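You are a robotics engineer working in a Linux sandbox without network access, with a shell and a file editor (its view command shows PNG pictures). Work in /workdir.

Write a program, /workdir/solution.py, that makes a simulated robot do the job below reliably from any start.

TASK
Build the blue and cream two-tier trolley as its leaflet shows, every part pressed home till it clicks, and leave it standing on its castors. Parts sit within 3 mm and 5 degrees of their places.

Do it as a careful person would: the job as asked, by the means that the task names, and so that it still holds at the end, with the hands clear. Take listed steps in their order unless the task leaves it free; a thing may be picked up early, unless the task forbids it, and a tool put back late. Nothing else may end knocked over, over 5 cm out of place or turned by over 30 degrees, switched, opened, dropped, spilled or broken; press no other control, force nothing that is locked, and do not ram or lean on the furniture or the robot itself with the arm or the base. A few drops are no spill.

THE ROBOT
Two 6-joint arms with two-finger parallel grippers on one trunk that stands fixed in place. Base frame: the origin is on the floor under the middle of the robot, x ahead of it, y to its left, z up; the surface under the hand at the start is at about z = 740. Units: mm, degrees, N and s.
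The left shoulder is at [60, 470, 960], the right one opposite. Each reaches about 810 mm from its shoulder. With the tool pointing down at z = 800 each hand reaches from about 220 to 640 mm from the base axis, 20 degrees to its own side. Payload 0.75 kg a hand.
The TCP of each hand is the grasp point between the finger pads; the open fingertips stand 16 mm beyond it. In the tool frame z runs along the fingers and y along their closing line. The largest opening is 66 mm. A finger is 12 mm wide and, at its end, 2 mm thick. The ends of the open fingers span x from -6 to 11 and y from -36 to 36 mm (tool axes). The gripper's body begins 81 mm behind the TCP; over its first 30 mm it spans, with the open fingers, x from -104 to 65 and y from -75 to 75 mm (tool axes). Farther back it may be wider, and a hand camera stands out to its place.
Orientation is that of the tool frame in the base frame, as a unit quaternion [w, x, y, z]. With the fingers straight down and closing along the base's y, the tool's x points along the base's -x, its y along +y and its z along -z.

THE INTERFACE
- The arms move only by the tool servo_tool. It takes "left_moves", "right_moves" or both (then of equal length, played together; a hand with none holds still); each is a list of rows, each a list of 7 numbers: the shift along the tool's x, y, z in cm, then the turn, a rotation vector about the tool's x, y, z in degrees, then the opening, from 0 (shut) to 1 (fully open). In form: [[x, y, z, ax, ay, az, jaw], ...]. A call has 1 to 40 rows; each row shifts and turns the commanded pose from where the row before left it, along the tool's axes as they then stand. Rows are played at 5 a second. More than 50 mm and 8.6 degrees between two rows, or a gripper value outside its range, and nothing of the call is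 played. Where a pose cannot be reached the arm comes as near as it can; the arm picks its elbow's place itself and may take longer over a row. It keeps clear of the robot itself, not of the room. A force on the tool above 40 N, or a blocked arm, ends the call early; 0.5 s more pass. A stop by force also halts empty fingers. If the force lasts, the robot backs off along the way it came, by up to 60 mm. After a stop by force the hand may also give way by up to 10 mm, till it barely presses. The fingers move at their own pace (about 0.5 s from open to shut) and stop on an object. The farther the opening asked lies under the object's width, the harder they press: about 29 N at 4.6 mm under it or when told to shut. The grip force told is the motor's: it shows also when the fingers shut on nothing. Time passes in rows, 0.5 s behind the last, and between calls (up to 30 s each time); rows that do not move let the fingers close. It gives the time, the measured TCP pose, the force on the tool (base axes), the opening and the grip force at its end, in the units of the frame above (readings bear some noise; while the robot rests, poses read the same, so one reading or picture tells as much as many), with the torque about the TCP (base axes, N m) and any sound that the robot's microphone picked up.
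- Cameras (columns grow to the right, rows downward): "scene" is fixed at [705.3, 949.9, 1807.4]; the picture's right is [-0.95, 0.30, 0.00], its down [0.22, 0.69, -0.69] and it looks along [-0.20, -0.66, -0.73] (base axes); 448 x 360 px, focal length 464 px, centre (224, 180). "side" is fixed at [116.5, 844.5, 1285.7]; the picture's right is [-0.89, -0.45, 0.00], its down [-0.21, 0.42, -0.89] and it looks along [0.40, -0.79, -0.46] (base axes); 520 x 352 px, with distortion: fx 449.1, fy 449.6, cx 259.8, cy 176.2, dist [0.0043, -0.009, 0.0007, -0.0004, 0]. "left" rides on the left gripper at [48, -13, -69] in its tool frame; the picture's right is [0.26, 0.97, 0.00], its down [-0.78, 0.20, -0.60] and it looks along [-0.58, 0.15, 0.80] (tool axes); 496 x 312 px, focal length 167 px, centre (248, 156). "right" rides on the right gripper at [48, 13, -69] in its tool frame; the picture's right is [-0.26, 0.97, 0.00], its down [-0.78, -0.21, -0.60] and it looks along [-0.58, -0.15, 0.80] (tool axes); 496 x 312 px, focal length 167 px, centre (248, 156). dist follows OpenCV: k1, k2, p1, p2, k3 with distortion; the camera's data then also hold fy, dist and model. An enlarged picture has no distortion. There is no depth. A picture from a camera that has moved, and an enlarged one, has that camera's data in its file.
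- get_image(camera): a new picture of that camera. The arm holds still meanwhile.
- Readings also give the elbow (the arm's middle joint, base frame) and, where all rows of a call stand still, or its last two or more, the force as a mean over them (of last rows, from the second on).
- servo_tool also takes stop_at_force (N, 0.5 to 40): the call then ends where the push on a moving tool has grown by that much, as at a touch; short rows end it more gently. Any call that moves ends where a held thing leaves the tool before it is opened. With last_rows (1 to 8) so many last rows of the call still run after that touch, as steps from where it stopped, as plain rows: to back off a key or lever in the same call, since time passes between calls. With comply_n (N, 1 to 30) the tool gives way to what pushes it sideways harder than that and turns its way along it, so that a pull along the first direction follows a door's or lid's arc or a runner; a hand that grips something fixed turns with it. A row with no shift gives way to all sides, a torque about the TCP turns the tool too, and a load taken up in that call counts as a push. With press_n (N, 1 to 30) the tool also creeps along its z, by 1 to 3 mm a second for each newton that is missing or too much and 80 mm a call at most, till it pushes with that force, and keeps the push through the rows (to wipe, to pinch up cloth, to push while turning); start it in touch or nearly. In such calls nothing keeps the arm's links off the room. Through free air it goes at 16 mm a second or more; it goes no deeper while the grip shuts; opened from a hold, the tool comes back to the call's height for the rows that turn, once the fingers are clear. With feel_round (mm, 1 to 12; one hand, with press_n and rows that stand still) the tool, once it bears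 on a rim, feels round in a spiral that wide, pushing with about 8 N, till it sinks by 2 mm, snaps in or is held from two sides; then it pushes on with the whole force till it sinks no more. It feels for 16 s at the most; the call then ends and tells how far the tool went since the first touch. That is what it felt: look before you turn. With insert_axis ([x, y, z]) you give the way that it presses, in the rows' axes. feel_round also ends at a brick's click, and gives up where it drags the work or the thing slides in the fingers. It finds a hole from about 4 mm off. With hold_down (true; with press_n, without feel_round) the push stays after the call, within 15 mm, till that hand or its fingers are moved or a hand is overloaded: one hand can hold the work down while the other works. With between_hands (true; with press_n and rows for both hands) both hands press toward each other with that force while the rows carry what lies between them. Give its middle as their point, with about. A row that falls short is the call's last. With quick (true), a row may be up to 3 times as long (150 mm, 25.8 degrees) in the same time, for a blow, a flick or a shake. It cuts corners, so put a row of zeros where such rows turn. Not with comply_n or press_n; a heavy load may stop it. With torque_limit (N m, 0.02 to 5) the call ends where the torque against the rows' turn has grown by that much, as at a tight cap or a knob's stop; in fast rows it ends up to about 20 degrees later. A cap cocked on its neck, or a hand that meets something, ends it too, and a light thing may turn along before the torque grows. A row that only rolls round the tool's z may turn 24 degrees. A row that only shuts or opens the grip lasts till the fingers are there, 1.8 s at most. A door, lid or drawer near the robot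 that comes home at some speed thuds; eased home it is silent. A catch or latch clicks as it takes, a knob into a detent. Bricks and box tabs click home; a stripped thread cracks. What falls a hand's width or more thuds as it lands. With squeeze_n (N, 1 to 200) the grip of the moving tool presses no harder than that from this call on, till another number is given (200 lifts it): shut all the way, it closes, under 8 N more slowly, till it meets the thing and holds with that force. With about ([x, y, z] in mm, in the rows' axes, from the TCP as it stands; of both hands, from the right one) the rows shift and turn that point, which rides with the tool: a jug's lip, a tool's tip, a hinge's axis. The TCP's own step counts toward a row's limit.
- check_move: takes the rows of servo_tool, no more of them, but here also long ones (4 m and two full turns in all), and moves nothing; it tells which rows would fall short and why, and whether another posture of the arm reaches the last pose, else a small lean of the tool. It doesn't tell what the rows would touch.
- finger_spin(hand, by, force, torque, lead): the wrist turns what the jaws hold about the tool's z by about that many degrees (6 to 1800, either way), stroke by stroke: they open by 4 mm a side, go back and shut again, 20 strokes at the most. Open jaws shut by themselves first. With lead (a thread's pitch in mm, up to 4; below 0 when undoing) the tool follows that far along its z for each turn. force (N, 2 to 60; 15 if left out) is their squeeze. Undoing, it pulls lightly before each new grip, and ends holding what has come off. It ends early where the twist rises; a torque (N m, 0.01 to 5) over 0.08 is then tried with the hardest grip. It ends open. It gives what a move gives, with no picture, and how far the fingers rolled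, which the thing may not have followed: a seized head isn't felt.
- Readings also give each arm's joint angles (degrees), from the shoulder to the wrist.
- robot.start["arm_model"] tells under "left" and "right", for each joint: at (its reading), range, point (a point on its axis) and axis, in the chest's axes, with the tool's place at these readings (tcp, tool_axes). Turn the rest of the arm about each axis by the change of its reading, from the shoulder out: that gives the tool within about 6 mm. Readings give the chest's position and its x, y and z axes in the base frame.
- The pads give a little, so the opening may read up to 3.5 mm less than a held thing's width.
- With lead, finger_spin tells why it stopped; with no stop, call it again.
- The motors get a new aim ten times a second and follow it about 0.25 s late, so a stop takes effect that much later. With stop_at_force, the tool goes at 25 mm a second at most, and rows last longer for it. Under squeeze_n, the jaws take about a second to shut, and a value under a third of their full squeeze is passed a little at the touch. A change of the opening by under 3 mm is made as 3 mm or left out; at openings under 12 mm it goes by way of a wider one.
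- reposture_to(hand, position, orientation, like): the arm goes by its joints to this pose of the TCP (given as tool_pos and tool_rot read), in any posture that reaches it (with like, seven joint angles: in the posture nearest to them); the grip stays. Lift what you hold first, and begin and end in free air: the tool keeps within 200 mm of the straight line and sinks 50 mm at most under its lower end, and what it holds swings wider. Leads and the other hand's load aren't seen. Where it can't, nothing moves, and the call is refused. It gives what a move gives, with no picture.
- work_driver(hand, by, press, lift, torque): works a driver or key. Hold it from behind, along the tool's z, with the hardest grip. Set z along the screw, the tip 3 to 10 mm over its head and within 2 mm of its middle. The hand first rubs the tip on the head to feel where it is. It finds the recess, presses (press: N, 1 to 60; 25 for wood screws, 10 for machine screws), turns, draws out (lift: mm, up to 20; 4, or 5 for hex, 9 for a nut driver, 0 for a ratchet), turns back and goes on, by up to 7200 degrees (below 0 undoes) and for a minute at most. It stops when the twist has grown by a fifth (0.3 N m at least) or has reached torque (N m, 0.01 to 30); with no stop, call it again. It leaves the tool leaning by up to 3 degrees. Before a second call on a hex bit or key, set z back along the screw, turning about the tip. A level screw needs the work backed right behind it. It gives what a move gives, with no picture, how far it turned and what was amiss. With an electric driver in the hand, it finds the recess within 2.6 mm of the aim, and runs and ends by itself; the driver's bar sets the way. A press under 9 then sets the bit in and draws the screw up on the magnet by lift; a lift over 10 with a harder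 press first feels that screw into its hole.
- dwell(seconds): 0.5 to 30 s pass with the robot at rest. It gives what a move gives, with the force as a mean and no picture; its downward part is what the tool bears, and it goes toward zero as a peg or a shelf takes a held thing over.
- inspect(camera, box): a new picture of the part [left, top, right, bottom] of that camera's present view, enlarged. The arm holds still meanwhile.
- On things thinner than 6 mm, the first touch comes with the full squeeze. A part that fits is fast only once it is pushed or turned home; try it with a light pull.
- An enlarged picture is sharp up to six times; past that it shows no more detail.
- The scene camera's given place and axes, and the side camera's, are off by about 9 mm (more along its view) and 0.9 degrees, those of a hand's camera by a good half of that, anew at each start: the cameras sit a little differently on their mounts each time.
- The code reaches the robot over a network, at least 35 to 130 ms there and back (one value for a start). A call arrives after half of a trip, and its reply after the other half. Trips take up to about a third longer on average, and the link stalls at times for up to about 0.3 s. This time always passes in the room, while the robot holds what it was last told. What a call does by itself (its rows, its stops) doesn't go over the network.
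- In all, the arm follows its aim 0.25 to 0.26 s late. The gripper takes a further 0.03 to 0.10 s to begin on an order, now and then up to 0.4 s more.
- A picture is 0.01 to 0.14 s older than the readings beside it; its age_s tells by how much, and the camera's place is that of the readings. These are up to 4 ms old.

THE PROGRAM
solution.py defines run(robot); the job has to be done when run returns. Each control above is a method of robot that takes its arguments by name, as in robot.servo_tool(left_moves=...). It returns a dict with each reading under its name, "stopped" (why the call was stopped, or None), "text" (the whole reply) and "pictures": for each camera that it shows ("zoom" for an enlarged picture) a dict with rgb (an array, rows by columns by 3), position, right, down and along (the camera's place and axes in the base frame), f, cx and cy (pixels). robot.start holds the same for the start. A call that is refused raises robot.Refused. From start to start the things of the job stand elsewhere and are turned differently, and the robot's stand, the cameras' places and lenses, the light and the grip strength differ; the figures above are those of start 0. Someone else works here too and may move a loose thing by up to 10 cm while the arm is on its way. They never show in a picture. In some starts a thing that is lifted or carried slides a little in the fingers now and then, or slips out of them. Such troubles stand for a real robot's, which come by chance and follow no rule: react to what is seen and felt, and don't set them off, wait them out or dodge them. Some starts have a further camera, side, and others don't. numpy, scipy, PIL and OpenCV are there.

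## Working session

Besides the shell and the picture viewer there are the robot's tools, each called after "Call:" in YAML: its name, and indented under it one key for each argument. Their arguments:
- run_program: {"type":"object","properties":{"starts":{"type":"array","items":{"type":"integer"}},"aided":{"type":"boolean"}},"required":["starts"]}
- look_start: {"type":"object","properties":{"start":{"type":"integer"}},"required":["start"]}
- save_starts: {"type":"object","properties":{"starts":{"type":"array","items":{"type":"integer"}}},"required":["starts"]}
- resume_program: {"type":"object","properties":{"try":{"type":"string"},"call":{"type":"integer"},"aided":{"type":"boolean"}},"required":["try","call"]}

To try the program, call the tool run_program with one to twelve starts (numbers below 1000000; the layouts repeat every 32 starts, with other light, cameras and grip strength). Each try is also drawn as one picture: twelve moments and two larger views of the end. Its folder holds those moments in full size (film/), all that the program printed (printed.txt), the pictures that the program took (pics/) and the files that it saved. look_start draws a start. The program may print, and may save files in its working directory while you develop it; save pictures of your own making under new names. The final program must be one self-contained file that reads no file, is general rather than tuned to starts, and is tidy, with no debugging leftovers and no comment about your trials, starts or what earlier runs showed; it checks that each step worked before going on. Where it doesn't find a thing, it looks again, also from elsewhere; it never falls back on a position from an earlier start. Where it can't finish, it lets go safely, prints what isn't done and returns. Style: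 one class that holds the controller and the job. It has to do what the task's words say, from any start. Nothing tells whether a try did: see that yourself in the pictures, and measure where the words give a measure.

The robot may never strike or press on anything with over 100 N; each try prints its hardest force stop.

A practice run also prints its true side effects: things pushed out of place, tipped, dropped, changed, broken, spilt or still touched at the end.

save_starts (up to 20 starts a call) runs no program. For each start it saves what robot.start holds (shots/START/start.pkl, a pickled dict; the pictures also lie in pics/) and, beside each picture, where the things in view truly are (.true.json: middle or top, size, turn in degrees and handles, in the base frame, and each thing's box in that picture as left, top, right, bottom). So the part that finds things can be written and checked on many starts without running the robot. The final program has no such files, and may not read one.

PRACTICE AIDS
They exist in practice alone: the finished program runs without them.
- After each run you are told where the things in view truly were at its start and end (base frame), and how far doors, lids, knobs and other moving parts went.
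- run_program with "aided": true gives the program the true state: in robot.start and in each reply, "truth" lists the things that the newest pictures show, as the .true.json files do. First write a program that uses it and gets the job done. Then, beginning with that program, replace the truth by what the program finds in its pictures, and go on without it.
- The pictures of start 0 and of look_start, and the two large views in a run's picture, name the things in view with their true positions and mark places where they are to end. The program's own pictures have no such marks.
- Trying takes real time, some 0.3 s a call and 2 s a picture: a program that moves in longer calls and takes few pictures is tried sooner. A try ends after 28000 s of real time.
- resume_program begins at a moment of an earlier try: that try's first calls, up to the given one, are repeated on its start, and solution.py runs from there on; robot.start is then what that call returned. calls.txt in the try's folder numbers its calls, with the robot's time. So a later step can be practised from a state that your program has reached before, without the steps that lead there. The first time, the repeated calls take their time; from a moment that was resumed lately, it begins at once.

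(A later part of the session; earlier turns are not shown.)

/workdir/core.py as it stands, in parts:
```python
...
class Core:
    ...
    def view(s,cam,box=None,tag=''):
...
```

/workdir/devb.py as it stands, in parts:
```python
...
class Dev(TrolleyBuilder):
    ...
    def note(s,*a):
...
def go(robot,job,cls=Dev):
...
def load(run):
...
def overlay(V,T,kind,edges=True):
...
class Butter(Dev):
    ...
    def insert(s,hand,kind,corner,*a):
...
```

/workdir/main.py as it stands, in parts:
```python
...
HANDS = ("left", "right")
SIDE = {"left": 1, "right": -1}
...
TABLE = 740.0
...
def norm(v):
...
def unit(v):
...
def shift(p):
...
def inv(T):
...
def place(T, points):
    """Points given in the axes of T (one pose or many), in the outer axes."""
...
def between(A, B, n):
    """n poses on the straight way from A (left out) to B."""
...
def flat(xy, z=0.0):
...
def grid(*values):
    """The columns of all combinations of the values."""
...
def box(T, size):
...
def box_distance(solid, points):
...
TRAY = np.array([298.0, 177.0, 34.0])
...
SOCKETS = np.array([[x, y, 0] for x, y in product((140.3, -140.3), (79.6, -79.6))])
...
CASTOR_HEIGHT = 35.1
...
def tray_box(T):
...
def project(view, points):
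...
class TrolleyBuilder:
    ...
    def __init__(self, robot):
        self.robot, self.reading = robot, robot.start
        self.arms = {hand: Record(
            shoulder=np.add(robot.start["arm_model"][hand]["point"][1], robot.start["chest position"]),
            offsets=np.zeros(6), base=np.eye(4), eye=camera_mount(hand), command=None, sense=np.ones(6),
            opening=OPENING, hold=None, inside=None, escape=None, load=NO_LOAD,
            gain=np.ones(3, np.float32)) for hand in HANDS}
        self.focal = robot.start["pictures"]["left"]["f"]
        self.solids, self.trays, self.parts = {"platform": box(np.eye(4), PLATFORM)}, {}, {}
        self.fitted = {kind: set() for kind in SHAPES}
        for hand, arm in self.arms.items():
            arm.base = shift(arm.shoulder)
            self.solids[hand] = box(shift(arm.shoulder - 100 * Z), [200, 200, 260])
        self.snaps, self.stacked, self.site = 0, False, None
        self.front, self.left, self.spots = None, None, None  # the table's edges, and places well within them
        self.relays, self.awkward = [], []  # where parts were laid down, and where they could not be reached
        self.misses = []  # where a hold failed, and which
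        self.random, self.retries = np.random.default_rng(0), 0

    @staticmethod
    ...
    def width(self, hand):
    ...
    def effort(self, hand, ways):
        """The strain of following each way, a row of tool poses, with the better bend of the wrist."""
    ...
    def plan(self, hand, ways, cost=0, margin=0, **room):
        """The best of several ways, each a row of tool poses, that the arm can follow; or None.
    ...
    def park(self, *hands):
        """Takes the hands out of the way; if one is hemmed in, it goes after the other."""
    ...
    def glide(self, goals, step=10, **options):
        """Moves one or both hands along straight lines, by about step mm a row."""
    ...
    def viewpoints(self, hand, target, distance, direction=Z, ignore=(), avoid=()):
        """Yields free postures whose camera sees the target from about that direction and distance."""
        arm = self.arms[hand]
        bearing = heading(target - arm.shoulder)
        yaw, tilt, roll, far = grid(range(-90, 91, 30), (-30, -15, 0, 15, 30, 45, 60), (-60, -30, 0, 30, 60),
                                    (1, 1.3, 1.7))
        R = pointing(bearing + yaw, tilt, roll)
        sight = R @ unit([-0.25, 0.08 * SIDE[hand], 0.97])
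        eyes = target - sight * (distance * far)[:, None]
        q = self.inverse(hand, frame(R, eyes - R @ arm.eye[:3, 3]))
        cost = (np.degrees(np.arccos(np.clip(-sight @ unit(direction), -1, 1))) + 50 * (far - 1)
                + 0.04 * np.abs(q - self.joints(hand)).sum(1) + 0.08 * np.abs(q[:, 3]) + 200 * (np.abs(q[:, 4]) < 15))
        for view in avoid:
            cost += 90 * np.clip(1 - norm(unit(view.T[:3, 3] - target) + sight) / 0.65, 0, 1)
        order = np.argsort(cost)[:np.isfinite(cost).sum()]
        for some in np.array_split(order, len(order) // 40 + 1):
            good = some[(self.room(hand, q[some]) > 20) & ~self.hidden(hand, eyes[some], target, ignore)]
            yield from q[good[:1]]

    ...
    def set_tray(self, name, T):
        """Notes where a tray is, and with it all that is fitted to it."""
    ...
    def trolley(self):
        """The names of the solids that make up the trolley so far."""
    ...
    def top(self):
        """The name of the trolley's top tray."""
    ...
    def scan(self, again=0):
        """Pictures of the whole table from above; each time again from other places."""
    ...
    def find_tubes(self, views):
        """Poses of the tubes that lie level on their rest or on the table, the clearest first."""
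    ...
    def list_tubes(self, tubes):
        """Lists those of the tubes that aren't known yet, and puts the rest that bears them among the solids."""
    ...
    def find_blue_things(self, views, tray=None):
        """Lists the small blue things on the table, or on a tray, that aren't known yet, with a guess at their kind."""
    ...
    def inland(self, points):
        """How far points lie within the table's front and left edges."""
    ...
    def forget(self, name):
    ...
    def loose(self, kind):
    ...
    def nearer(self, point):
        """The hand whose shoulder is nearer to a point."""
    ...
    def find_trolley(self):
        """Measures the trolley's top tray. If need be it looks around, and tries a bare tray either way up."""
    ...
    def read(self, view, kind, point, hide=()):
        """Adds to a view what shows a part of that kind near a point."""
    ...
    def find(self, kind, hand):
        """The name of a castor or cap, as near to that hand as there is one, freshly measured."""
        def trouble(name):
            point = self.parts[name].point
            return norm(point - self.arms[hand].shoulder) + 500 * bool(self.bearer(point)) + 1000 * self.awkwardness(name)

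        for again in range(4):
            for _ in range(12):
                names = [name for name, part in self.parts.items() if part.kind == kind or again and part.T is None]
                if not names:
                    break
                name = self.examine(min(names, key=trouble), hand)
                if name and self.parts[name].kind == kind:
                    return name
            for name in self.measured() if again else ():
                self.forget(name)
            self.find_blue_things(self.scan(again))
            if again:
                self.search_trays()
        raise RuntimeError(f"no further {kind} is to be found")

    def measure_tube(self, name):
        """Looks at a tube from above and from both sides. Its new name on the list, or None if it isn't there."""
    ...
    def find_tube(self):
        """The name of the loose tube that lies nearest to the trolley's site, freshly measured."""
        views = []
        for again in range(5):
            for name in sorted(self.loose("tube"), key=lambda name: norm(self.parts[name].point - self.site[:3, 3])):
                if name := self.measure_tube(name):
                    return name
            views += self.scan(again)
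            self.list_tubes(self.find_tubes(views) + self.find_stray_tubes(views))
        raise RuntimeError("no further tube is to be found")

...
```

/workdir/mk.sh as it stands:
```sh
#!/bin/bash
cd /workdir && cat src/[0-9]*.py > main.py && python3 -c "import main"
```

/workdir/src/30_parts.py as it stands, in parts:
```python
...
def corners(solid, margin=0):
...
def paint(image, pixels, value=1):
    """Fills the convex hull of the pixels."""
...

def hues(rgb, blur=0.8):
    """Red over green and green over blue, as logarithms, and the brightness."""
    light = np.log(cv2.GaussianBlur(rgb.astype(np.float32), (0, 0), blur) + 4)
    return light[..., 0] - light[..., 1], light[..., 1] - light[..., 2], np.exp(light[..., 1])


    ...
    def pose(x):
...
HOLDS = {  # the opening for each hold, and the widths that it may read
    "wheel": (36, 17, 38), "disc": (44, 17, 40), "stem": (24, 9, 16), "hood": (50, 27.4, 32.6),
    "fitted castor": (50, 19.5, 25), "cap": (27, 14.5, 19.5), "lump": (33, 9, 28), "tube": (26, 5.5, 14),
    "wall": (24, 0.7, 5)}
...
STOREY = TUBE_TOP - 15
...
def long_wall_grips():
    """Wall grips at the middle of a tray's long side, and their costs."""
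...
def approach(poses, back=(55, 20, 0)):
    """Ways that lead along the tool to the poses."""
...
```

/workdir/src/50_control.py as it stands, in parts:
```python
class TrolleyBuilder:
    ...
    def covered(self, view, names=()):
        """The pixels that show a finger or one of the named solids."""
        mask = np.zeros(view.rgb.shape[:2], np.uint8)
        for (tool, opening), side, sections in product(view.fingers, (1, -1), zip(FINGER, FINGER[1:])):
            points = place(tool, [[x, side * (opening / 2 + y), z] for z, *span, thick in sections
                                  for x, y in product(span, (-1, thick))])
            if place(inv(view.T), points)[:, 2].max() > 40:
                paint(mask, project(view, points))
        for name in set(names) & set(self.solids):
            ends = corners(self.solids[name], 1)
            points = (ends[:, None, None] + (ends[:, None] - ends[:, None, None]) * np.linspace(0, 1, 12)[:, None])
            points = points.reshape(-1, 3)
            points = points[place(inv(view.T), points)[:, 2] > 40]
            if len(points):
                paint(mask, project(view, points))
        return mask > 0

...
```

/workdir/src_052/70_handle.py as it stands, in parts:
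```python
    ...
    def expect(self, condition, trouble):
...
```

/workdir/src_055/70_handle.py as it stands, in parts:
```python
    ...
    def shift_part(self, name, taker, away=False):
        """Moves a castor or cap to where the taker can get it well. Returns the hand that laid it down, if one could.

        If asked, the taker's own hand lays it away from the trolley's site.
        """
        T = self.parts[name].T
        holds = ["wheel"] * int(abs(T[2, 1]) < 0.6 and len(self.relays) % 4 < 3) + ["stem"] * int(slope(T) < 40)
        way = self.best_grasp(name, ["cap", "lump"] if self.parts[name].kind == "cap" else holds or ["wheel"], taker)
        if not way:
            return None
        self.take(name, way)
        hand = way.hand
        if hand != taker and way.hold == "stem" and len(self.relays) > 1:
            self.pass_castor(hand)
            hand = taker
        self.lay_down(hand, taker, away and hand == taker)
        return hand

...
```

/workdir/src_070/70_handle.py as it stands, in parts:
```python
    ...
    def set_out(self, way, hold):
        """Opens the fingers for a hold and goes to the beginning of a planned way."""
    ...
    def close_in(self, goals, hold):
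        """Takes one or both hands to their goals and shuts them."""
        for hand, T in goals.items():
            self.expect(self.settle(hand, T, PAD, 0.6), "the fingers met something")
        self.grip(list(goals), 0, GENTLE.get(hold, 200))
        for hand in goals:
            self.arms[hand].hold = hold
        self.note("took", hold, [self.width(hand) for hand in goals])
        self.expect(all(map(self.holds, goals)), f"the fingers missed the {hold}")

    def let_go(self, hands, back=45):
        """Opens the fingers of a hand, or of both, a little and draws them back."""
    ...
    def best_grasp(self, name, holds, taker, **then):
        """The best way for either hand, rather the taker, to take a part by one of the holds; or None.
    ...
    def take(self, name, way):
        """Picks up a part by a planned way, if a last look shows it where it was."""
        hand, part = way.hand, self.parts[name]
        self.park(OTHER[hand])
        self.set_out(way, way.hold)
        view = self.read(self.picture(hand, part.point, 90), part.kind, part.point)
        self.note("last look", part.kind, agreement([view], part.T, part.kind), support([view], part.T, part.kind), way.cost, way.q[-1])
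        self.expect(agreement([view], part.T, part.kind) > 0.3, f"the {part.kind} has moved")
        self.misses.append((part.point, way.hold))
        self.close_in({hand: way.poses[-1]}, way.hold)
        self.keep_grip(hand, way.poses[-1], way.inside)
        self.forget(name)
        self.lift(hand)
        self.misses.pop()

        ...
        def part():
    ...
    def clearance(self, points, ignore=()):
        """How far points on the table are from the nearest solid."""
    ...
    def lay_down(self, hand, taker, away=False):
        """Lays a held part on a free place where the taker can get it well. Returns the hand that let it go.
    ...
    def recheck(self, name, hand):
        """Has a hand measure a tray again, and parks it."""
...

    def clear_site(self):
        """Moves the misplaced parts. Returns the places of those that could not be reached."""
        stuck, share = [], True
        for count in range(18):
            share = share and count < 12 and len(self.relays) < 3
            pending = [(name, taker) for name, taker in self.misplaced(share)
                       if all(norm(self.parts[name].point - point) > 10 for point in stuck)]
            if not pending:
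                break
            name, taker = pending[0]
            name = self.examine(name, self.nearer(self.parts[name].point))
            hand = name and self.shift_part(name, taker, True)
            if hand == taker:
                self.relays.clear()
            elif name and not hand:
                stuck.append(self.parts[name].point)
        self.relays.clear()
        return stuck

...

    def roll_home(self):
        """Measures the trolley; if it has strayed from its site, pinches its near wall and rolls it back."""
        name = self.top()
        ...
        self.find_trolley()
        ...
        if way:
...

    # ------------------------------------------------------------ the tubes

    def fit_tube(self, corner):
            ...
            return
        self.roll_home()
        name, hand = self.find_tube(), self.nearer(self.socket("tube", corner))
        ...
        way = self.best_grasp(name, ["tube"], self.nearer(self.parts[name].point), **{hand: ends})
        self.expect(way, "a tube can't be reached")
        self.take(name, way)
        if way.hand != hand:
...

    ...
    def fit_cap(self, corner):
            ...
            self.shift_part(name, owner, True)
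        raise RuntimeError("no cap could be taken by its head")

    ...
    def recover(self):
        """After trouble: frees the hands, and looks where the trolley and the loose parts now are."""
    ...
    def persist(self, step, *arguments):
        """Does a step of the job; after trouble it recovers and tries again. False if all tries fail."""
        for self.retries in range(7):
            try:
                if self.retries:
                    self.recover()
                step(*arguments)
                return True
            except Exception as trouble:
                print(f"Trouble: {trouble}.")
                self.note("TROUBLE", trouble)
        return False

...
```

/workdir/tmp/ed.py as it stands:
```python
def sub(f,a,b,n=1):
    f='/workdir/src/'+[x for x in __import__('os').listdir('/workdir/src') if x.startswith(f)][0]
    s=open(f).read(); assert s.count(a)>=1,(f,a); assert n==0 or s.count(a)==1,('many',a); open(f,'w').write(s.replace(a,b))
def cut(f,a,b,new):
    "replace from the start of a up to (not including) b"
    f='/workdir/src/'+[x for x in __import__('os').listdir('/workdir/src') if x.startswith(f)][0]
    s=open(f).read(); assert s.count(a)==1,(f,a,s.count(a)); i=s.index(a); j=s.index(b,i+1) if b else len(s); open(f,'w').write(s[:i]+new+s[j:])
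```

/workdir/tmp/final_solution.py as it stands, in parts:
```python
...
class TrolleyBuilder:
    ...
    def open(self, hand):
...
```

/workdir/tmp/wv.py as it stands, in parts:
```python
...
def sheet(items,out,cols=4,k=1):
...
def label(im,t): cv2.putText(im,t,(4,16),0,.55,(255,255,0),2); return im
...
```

View /workdir/tmp/o.png

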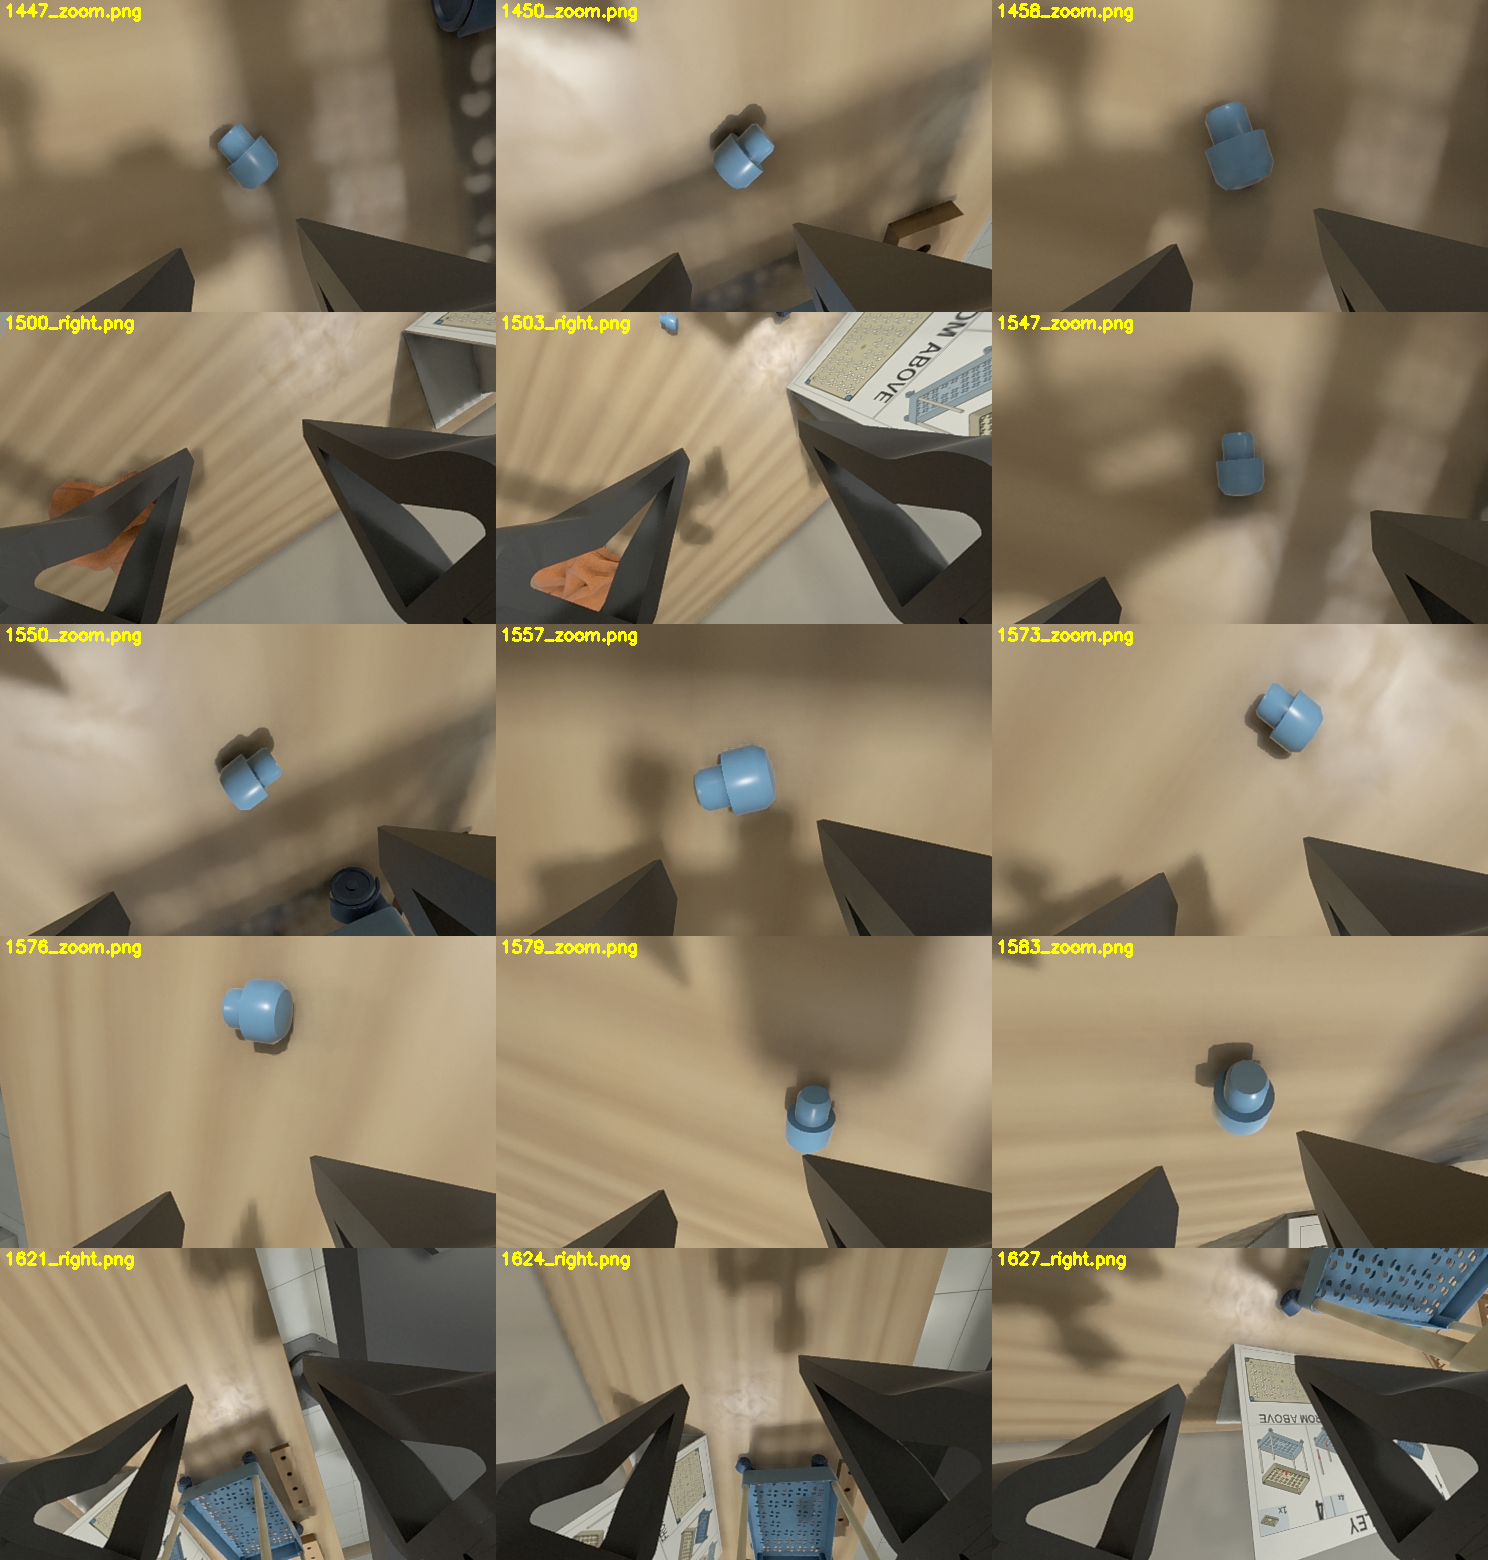

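```bash
cd /workdir && cat runs/06[5-9]_*/printed.txt runs/070_*/printed.txt runs/071_start159/printed.txt | grep Trouble | sort | uniq -c | sort -rn; ls -d runs/06[5-9]_* runs/070_* | wc -l; grep -h "roll home" -A1 runs/06[0-9]_*/notes.txt | grep -v "^--" | cut -c1-150 | tail -24; grep -h "took cap" runs/06[5-9]_*/notes.txt | awk '{print $NF}' | tr -d '[]' | sort -n | uniq -c | awk '{printf "%s:%s ",$2,$1}'
```

```text
     10 Trouble: no further cap is to be found.
      9 Trouble: no further castor is to be found.
      4 Trouble: the castor isn't where it was in the fingers.
      3 Trouble: the tube isn't where it was in the fingers.
      3 Trouble: the right hand lost its load or met something.
      3 Trouble: the load slipped out of the right hand.
      3 Trouble: the cap has moved.
      3 Trouble: a part isn't where it was in the fingers.
      2 Trouble: the load slipped out of the left hand.
      2 Trouble: the fingers missed the cap.
      2 Trouble: the fingers met something.
      2 Trouble: the castor has moved.
      2 Trouble: a cap's socket can't be reached.
      2 Trouble: a cap didn't click.
      1 Trouble: the fingers missed the disc.
      1 Trouble: the castor slipped or met something.
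      1 Trouble: a castor didn't click.
48
[1600 t2239 v302] roll home [ 486.55 -223.58  775.1 ] [510.   15.  775.1] 21.6
[1601 t2239 v302] TEXT ['stops so far: 1, the hardest at 54 N']
[1107 t1550 v186] roll home [491.9  -19.38 958.1 ] [460.    0.  958.1] 15.04
[1116 t1564 v186] took wall [1.6]
[1123 t1558 v198] roll home [480.72  -9.54 958.1 ] [460.  -35.  958.1] 16.59
[1132 t1572 v198] took wall [1.6]
[1368 t1986 v243] roll home [432.64  48.   958.1 ] [465.   15.  958.1] 11.83
[1374 t1997 v243] took wall [1.7]
[1137 t1686 v202] roll home [530.99 -87.79 775.1 ] [515.   25.  775.1] 20.75
[1147 t1702 v202] took wall [1.5]
0.0:1 16.2:6 16.3:33 16.4:56 16.5:124 16.6:46 16.7:11 16.8:4 16.9:1 17.0:2 17.2:1 17.8:1 
```

```bash
cd /workdir && ./py - <<'E'
from ed import *
sub('30','''def hues(rgb, blur=0.8):''','''def shade(image, view, ends, nearest):
    """Fills the outline of the convex body with these corners, as far as it lies beyond a depth."""
    points = (ends[:, None, None] + (ends[:, None] - ends[:, None, None]) * np.linspace(0, 1, 12)[:, None]).reshape(-1, 3)
    points = points[place(inv(view.T), points)[:, 2] > nearest]
    if len(points):
        paint(image, project(view, points))


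def hues(rgb, blur=0.8):''')
cut('50','''            points = place(tool, [[x, side''','''        return mask > 0''','''            ends = [[x, side * (opening / 2 + y), z] for z, *span, thick in sections for x, y in product(span, (-1, thick))]
            shade(mask, view, place(tool, ends), NEAR)
        for name in set(names) & set(self.solids):
            shade(mask, view, corners(self.solids[name], 1), 40)
''')
E
sed -n '/def covered/,/def hidden/p' src/50_control.py; ./mk.sh; cat > tmp/mk2.py <<'E'
import sys,main
from devb import *
sys.path.insert(0,'tmp')
from wv import sheet,label
ims=[]
for spec in sys.argv[2:]:
    run,vs=spec.split(':'); s,L=load(run)
    for v in map(int,vs.split(',')):
      for near in map(int,sys.argv[1].split(',')):
        main.NEAR=near
        V=L[v]; s.solids=V.solids; im=overlay(V,[], 'cap',False); m=s.covered(V); im[m]=im[m]*.6+[100,0,0]
        ims.append(label(im,'%s v%d %s near %d'%(run[-3:],v,V.hand,near)))
sheet(ims,'tmp/o.png',k=.6)
E
./py tmp/mk2.py 10,16,24,32 071_start158:58,109,30,26 071_start159:27
```

```text
    def covered(self, view, names=()):
        """The pixels that show a finger or one of the named solids."""
        mask = np.zeros(view.rgb.shape[:2], np.uint8)
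        for (tool, opening), side, sections in product(view.fingers, (1, -1), zip(FINGER, FINGER[1:])):
            ends = [[x, side * (opening / 2 + y), z] for z, *span, thick in sections for x, y in product(span, (-1, thick))]
            shade(mask, view, place(tool, ends), NEAR)
        for name in set(names) & set(self.solids):
            shade(mask, view, corners(self.solids[name], 1), 40)
        return mask > 0

    def hidden(self, hand, eyes, target, ignore=()):
```

View /workdir/tmp/o.png

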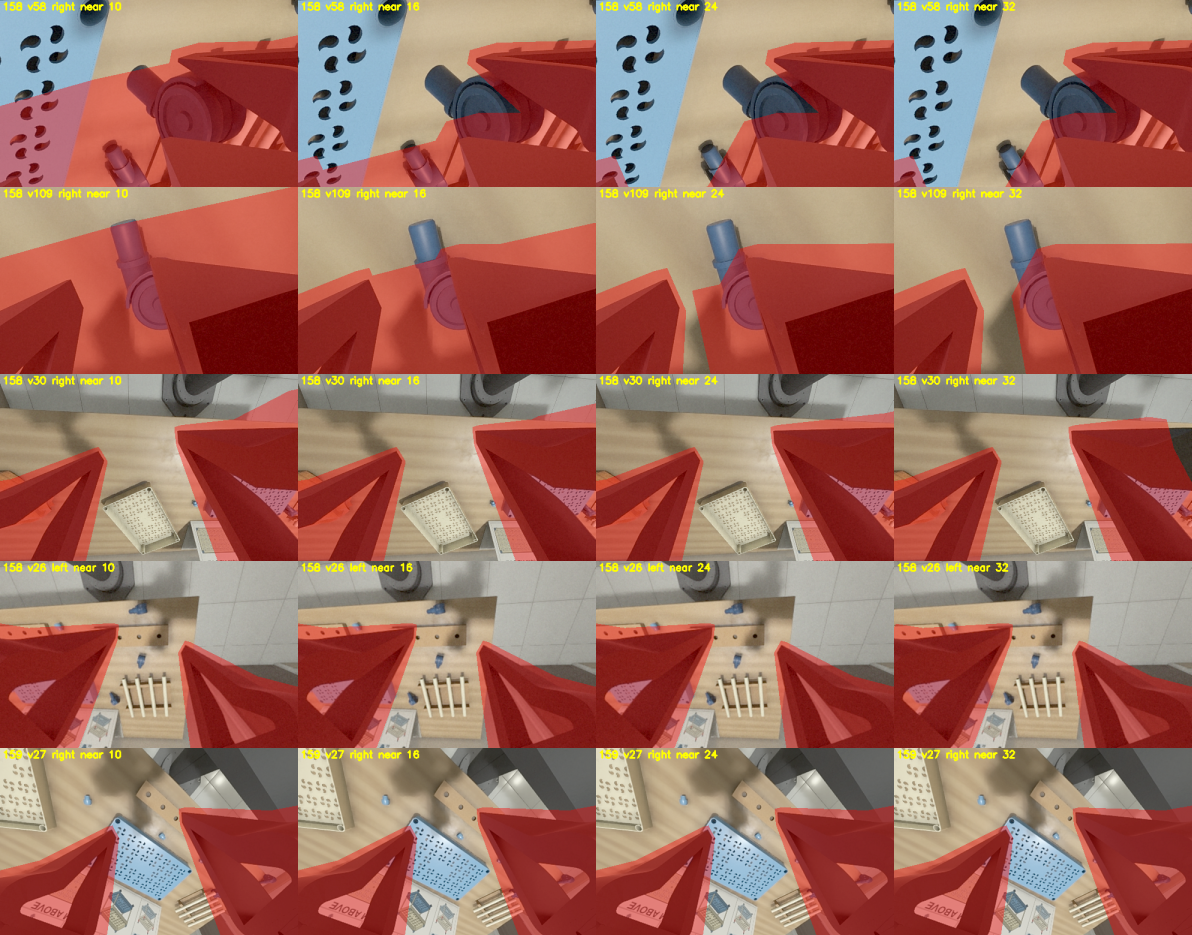

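```bash
cd /workdir && ./py - <<'E'
from ed import *
sub('50','place(tool, ends), NEAR)','place(tool, ends), 27)')
sub('50','''        sight = R @ unit([-0.25, 0.08 * SIDE[hand], 0.97])
''','''        sight = R @ unit([26, -6 * SIDE[hand], 16] - arm.eye[:3, 3])  # past the fingertips
''')
sub('70','''        self.note("last look", part.kind,''','''        view.evidence[view.covered], view.covered = 0.35, view.covered & False  # what is hidden is taken on trust
        self.note("last look", part.kind,''')
sub('70','''        self.note("took", hold, [self.width(hand) for hand in goals])
''','''        self.note("took", hold, [self.width(hand) for hand in goals])
''')
sub('60','raise RuntimeError(f"no further {kind} is to be found")','raise LookupError(f"no further {kind} is to be found")')
sub('60','raise RuntimeError("no further tube is to be found")','raise LookupError("no further tube is to be found")')
sub('70','''        self.expect(way, "a tube can't be reached")
''','''        if not way:
            raise LookupError("a tube can't be reached")
''')
sub('70','raise RuntimeError("no cap could be taken by its head")','raise LookupError("no cap could be taken by its head")')
sub('70','''    def clear_site(self):
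        """Moves the misplaced parts. Returns the places of those that could not be reached."""
        stuck, share = [], True
''','''    def clear_site(self, share=True):
        """Moves the misplaced parts. Returns the places of those that could not be reached."""
        stuck = []
''')
cut('70','''    def roll_home(self):''','''    # ------------------------------------------------------------ the tubes''','''    def roll_to(self, site):
        """Measures the trolley; if it is far from a site, pinches its near wall and rolls it there."""
        name = self.top()
        goal = site @ shift(Z * STOREY * self.stacked)
        self.find_trolley()
        if norm(place(self.trays[name], SOCKETS) - place(goal, SOCKETS)).max() < 45:
            return
        self.park(*HANDS)
        tray, hand = self.trays[name], self.nearer(self.trays[name][:3, 3] + goal[:3, 3] * Y)
        grips, extra = long_wall_grips()
        extra = extra + self.effort(hand, between(tray, goal, 4) @ grips[:, None])
        way = self.plan(hand, approach(tray @ grips, (70, 0)), extra, opening=HOLDS["wall"][0], ignore=[name])
        self.note("roll to", tray[:3, 3], goal[:3, 3], way and way.cost)
        if way:
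            self.set_out(way, "wall")
            self.close_in({hand: way.poses[-1]}, "wall")
            self.glide({hand: goal @ inv(tray) @ self.pose(hand)}, 4)
            self.set_tray(name, goal)
            self.let_go(hand, 70)
            self.recheck(name, hand)

    def choose_lay_by(self):
        """A free place for the trolley that bares much of the table under and round its site; each time other parts."""
        def bared(site):
            return np.clip(box_distance(box(site, TRAY + [40, 40, 100]), under) / 50, 0, 1)

        moves = flat(grid(range(-80, 121, 20), range(-340, 341, 20)).T)
        moves = moves[np.abs(moves[:, 1] + self.site[1, 3]) < 350]
        wheels, under = (place(self.site, flat(xy, -CASTOR_HEIGHT)) for xy in
                         (SOCKETS[:, :2], grid(range(-180, 181, 20), range(-120, 121, 20)).T))
        rim = place(self.site, flat(grid(range(-140, 141, 35), (-80, 80)).T, 5))
        tracks = np.r_[wheels, rim] + moves[:, None, None] * np.linspace(0, 1, 21)[:, None, None]
        gaps = np.minimum(self.clearance(tracks, self.trolley() + self.loose("cap")), self.inland(tracks) - 10)
        sites = shift(moves[(gaps >= np.minimum(gaps[:, :1] - 2, 26)).all((1, 2))]) @ self.site
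        before = np.max([bared(site) for site in [self.site] + self.lay_bys], 0)
        return max(sites, key=lambda site: np.maximum(bared(site) - 0.9 * before, 0).mean() - norm(site - self.site).sum() / 2000)

    def uncover(self):
        """Rolls the trolley aside, and moves away the parts that lay under it or too close to it."""
        self.lay_bys.append(self.choose_lay_by())
        self.roll_to(self.lay_bys[-1])
        self.park(*HANDS)
        views = self.scan(1)
        self.find_blue_things(views)
        self.list_tubes(self.find_tubes(views))
        for name in self.loose("tube"):
            if box_distance(tray_box(self.site), self.parts[name].point) < 80 and (name := self.measure_tube(name)):
                if way := self.best_grasp(name, ["tube"], self.nearer(self.parts[name].point)):
                    self.take(name, way)
                    self.lay_down(way.hand, way.hand, True)
        self.clear_site(share=False)

''')
s=open('src/70_handle.py').read().replace('self.roll_home()','self.roll_to(self.site)'); open('src/70_handle.py','w').write(s)
sub('70','''        """Does a step of the job; after trouble it recovers and tries again. False if all tries fail."""
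        for self.retries in range(7):
            try:
                if self.retries:
                    self.recover()
''','''        """Does a step of the job; after trouble it recovers and tries again. False if all tries fail."""
        lacking = False
        for self.retries in range(7):
            try:
                if self.retries:
                    self.recover()
                if lacking and len(self.fitted["cap"]) < 4 and self.site is not None and self.trays["blue"][2, 2] > 0:
                    self.uncover()
''')
sub('70','''                print(f"Trouble: {trouble}.")
''','''                print(f"Trouble: {trouble}.")
                lacking = isinstance(trouble, LookupError)  # a part is missing or out of reach
''')
sub('50','''        self.misses = []  # where a hold failed, and which
''','''        self.misses = []  # where a hold failed, and which
        self.lay_bys = []  # where the trolley has been rolled to look under it
''')
E
./mk.sh; grep -n "roll_home\|roll_to" src/*.py devb.py tmp/*.py sims.sh | grep -v "solution\|final"; cat > tmp/lb.py <<'E'
import sys,time
from devb import *
for run in sys.argv[1:]:
    s,L=load(run); s.lay_bys=[]; out=[]
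    for i in range(4):
        t=time.time(); s.lay_bys.append(s.choose_lay_by()); out.append((s.lay_bys[-1]-s.site)[:2,3].round().tolist())
    print(run,s.site[:2,3],s.front,out,'%.1f s'%(time.time()-t))
E
./py tmp/lb.py $(ls runs | grep -E '^06[89]_start') 071_start159
```

```text
src/70_handle.py:589:    def roll_to(self, site):
src/70_handle.py:629:        self.roll_to(self.lay_bys[-1])
src/70_handle.py:647:        self.roll_to(self.site)
src/70_handle.py:733:        self.roll_to(self.site)
src/70_handle.py:782:        self.roll_to(self.site)
068_start143 [460.   0.] 254.0 [[0.0, -340.0], [60.0, 80.0], [0.0, 0.0], [0.0, 0.0]] 0.3 s
068_start144 [450.   0.] 244.0 [[0.0, -340.0], [0.0, 80.0], [0.0, 0.0], [0.0, 0.0]] 0.3 s
068_start145 [515.  25.] 306.0 [[0.0, -340.0], [0.0, 60.0], [0.0, 0.0], [0.0, 0.0]] 0.3 s
068_start146 [460.  45.] 250.0 [[0.0, -340.0], [20.0, 60.0], [0.0, 0.0], [0.0, 0.0]] 0.3 s
068_start147 [ 505. -120.] 302.0 [[80.0, -220.0], [60.0, 60.0], [0.0, 0.0], [0.0, 0.0]] 0.2 s
068_start148 [510.   0.] 306.0 [[0.0, -340.0], [0.0, 80.0], [0.0, 0.0], [0.0, 0.0]] 0.3 s
068_start149 [510. -75.] 304.0 [[80.0, -260.0], [40.0, 40.0], [0.0, 0.0], [0.0, 0.0]] 0.3 s
068_start174 [460. -30.] 252.0 [[60.0, -300.0], [60.0, 20.0], [0.0, 0.0], [0.0, 0.0]] 0.3 s
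069_start150 [450. -40.] 244.0 [[80.0, -300.0], [20.0, 40.0], [0.0, 0.0], [0.0, 0.0]] 0.3 s
069_start151 [465.  20.] 258.0 [[0.0, -340.0], [0.0, 40.0], [0.0, 0.0], [0.0, 0.0]] 0.3 s
069_start152 [510.   0.] 304.0 [[0.0, -340.0], [20.0, 40.0], [0.0, 0.0], [0.0, 0.0]] 0.3 s
069_start153 [465.   0.] 260.0 [[0.0, -340.0], [20.0, 60.0], [0.0, 0.0], [0.0, 0.0]] 0.3 s
069_start154 [505.  10.] 298.0 [[0.0, -340.0], [60.0, 80.0], [0.0, 0.0], [0.0, 0.0]] 0.3 s
069_start155 [560. -25.] 362.0 [[80.0, -320.0], [0.0, 0.0], [0.0, 0.0], [0.0, 0.0]] 0.3 s
069_start156 [410. -80.] 204.0 [[80.0, -260.0], [40.0, 40.0], [0.0, 0.0], [0.0, 0.0]] 0.3 s
069_start157 [460. -25.] 256.0 [[80.0, -320.0], [20.0, 20.0], [0.0, 0.0], [0.0, 0.0]] 0.3 s
071_start159 [465.   0.] 258.0 [[0.0, -340.0], [40.0, 80.0], [0.0, 0.0], [0.0, 0.0]] 0.3 s
```

```bash
cd /workdir && ./py - <<'E'
from ed import *
cut('70','''    def choose_lay_by(self):''','''    def uncover(self):''','''    def choose_lay_by(self):
        """A free place for the trolley that bares much of the table under and round its site, above all what is new.

        It lies a little aslant, so that no castor runs into what has come to rest against another.
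        """
        def bared(site):
            return np.clip(box_distance(box(site, TRAY + [40, 40, 100]), under) / 50, 0, 1)

        moves = flat(grid(range(-80, 121, 20), range(-340, 341, 20)).T)
        moves = moves[np.abs(moves[:, 1] + self.site[1, 3]) < 350]
        under = place(self.site, flat(grid(range(-180, 181, 20), range(-120, 121, 20)).T, -CASTOR_HEIGHT))
        outline = np.r_[SOCKETS - Z * CASTOR_HEIGHT, flat(grid(range(-140, 141, 35), (-80, 80)).T, 5)]
        tracks = place(self.site, outline) + moves[:, None, None] * np.linspace(0, 1, 21)[:, None, None]
        gaps = np.minimum(self.clearance(tracks, self.trolley() + self.loose("cap")), self.inland(tracks) - 10)
        moves = moves[(gaps >= np.minimum(gaps[:, :1] - 2, 26)).all((1, 2))]
        new = np.prod([1 - 0.8 * bared(site) for site in [self.site] + self.lay_bys], 0)
        worth = [bared(site) @ new / new.sum() for site in shift(moves) @ self.site] + np.minimum(np.abs(moves[:, 0]), 60) / 800
        return shift(moves[worth.argmax()]) @ self.site

''')
E
./mk.sh; ./py tmp/lb.py $(ls runs | grep -E '^06[89]_start') 071_start159
cat >> devb.py <<'E'
class Hider(Dev):
    "hides a cap under the trolley, and lays a tube close to it, to practise uncover"
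    done=()
    def put(s,name,holds,target):
        hand=s.nearer(s.parts[name].point); way=s.best_grasp(name,holds,hand); s.take(name,way)
        keep=s.spots; s.spots=keep[norm(keep-target)<25]
        try: s.lay_down(way.hand,way.hand)
        finally: s.spots=keep
        s.note('HIDDEN',s.relays[-1]); s.forget(list(s.parts)[-1] if False else min(s.parts,key=lambda n:norm(s.parts[n].point-s.relays[-1]))); s.relays.clear()
    def fit_cap(s,corner):
        if 'cap' not in s.done and len(s.fitted['cap'])==2:
            s.done+=('cap',); rng=np.random.default_rng(int(s.reading['t']*1000))
            s.roll_to(shift([0,-330,0])@s.site)
            target=s.site[:3,3]*[1,1,0]+[rng.uniform(-55,55) if rng.random()<.7 else 115,rng.uniform(-90,130),TABLE]
            s.put(s.find('cap','right'),['cap','lump'],target)
        super().fit_cap(corner)
    def fit_tube(s,corner):
        if 'tube' not in s.done and len(s.fitted['tube'])==3 and int(s.reading['t']*10)%2:
            s.done+=('tube',); raise LookupError('for practice')
        super().fit_tube(corner)
E
cat > solution.py <<'E'
import sys; sys.path.insert(0,'/workdir')
from devb import *
def run(robot): go(robot,Dev.build,Hider)
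E
```

```text
068_start143 [460.   0.] 254.0 [[60.0, -340.0], [60.0, -340.0], [60.0, 80.0], [60.0, -340.0]] 0.3 s
068_start144 [450.   0.] 244.0 [[60.0, -340.0], [60.0, -340.0], [60.0, 160.0], [60.0, -340.0]] 0.3 s
068_start145 [515.  25.] 306.0 [[120.0, -340.0], [120.0, -340.0], [80.0, 80.0], [120.0, -340.0]] 0.3 s
068_start146 [460.  45.] 250.0 [[60.0, -340.0], [60.0, -340.0], [40.0, 60.0], [60.0, -340.0]] 0.3 s
068_start147 [ 505. -120.] 302.0 [[80.0, -220.0], [80.0, 60.0], [80.0, -220.0], [80.0, 60.0]] 0.3 s
068_start148 [510.   0.] 306.0 [[80.0, -340.0], [80.0, -340.0], [80.0, 120.0], [80.0, -340.0]] 0.3 s
068_start149 [510. -75.] 304.0 [[80.0, -260.0], [80.0, -260.0], [40.0, 40.0], [80.0, -260.0]] 0.3 s
068_start174 [460. -30.] 252.0 [[60.0, -300.0], [60.0, -300.0], [60.0, -300.0], [60.0, 20.0]] 0.3 s
069_start150 [450. -40.] 244.0 [[80.0, -300.0], [80.0, -300.0], [60.0, 40.0], [80.0, -300.0]] 0.3 s
069_start151 [465.  20.] 258.0 [[80.0, -340.0], [80.0, -340.0], [60.0, 40.0], [80.0, -340.0]] 0.3 s
069_start152 [510.   0.] 304.0 [[80.0, -340.0], [80.0, -340.0], [60.0, 40.0], [80.0, -340.0]] 0.3 s
069_start153 [465.   0.] 260.0 [[80.0, -340.0], [80.0, -340.0], [80.0, 60.0], [80.0, -340.0]] 0.3 s
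069_start154 [505.  10.] 298.0 [[60.0, -340.0], [60.0, -340.0], [60.0, 80.0], [60.0, -340.0]] 0.3 s
069_start155 [560. -25.] 362.0 [[80.0, -320.0], [80.0, -320.0], [80.0, -320.0], [80.0, 20.0]] 0.3 s
069_start156 [410. -80.] 204.0 [[80.0, -260.0], [80.0, -260.0], [80.0, 40.0], [80.0, -260.0]] 0.3 s
069_start157 [460. -25.] 256.0 [[80.0, -320.0], [80.0, -320.0], [80.0, -320.0], [80.0, 20.0]] 0.3 s
071_start159 [465.   0.] 258.0 [[40.0, -340.0], [40.0, -340.0], [60.0, 80.0], [40.0, -340.0]] 0.3 s
```

```bash
cd /workdir && sed -i 's/1 - 0.8 \* bared(site)/1 - 0.95 * bared(site)/' src/70_handle.py && ./mk.sh && ./py tmp/lb.py 068_start143 068_start147 069_start155 071_start159
```

```text
068_start143 [460.   0.] 254.0 [[60.0, -340.0], [60.0, 80.0], [60.0, -340.0], [60.0, 80.0]] 0.3 s
068_start147 [ 505. -120.] 302.0 [[80.0, -220.0], [80.0, 60.0], [80.0, -220.0], [80.0, 60.0]] 0.2 s
069_start155 [560. -25.] 362.0 [[80.0, -320.0], [80.0, -320.0], [80.0, 20.0], [80.0, 20.0]] 0.3 s
071_start159 [465.   0.] 258.0 [[40.0, -340.0], [60.0, 80.0], [40.0, -340.0], [60.0, 80.0]] 0.3 s
```

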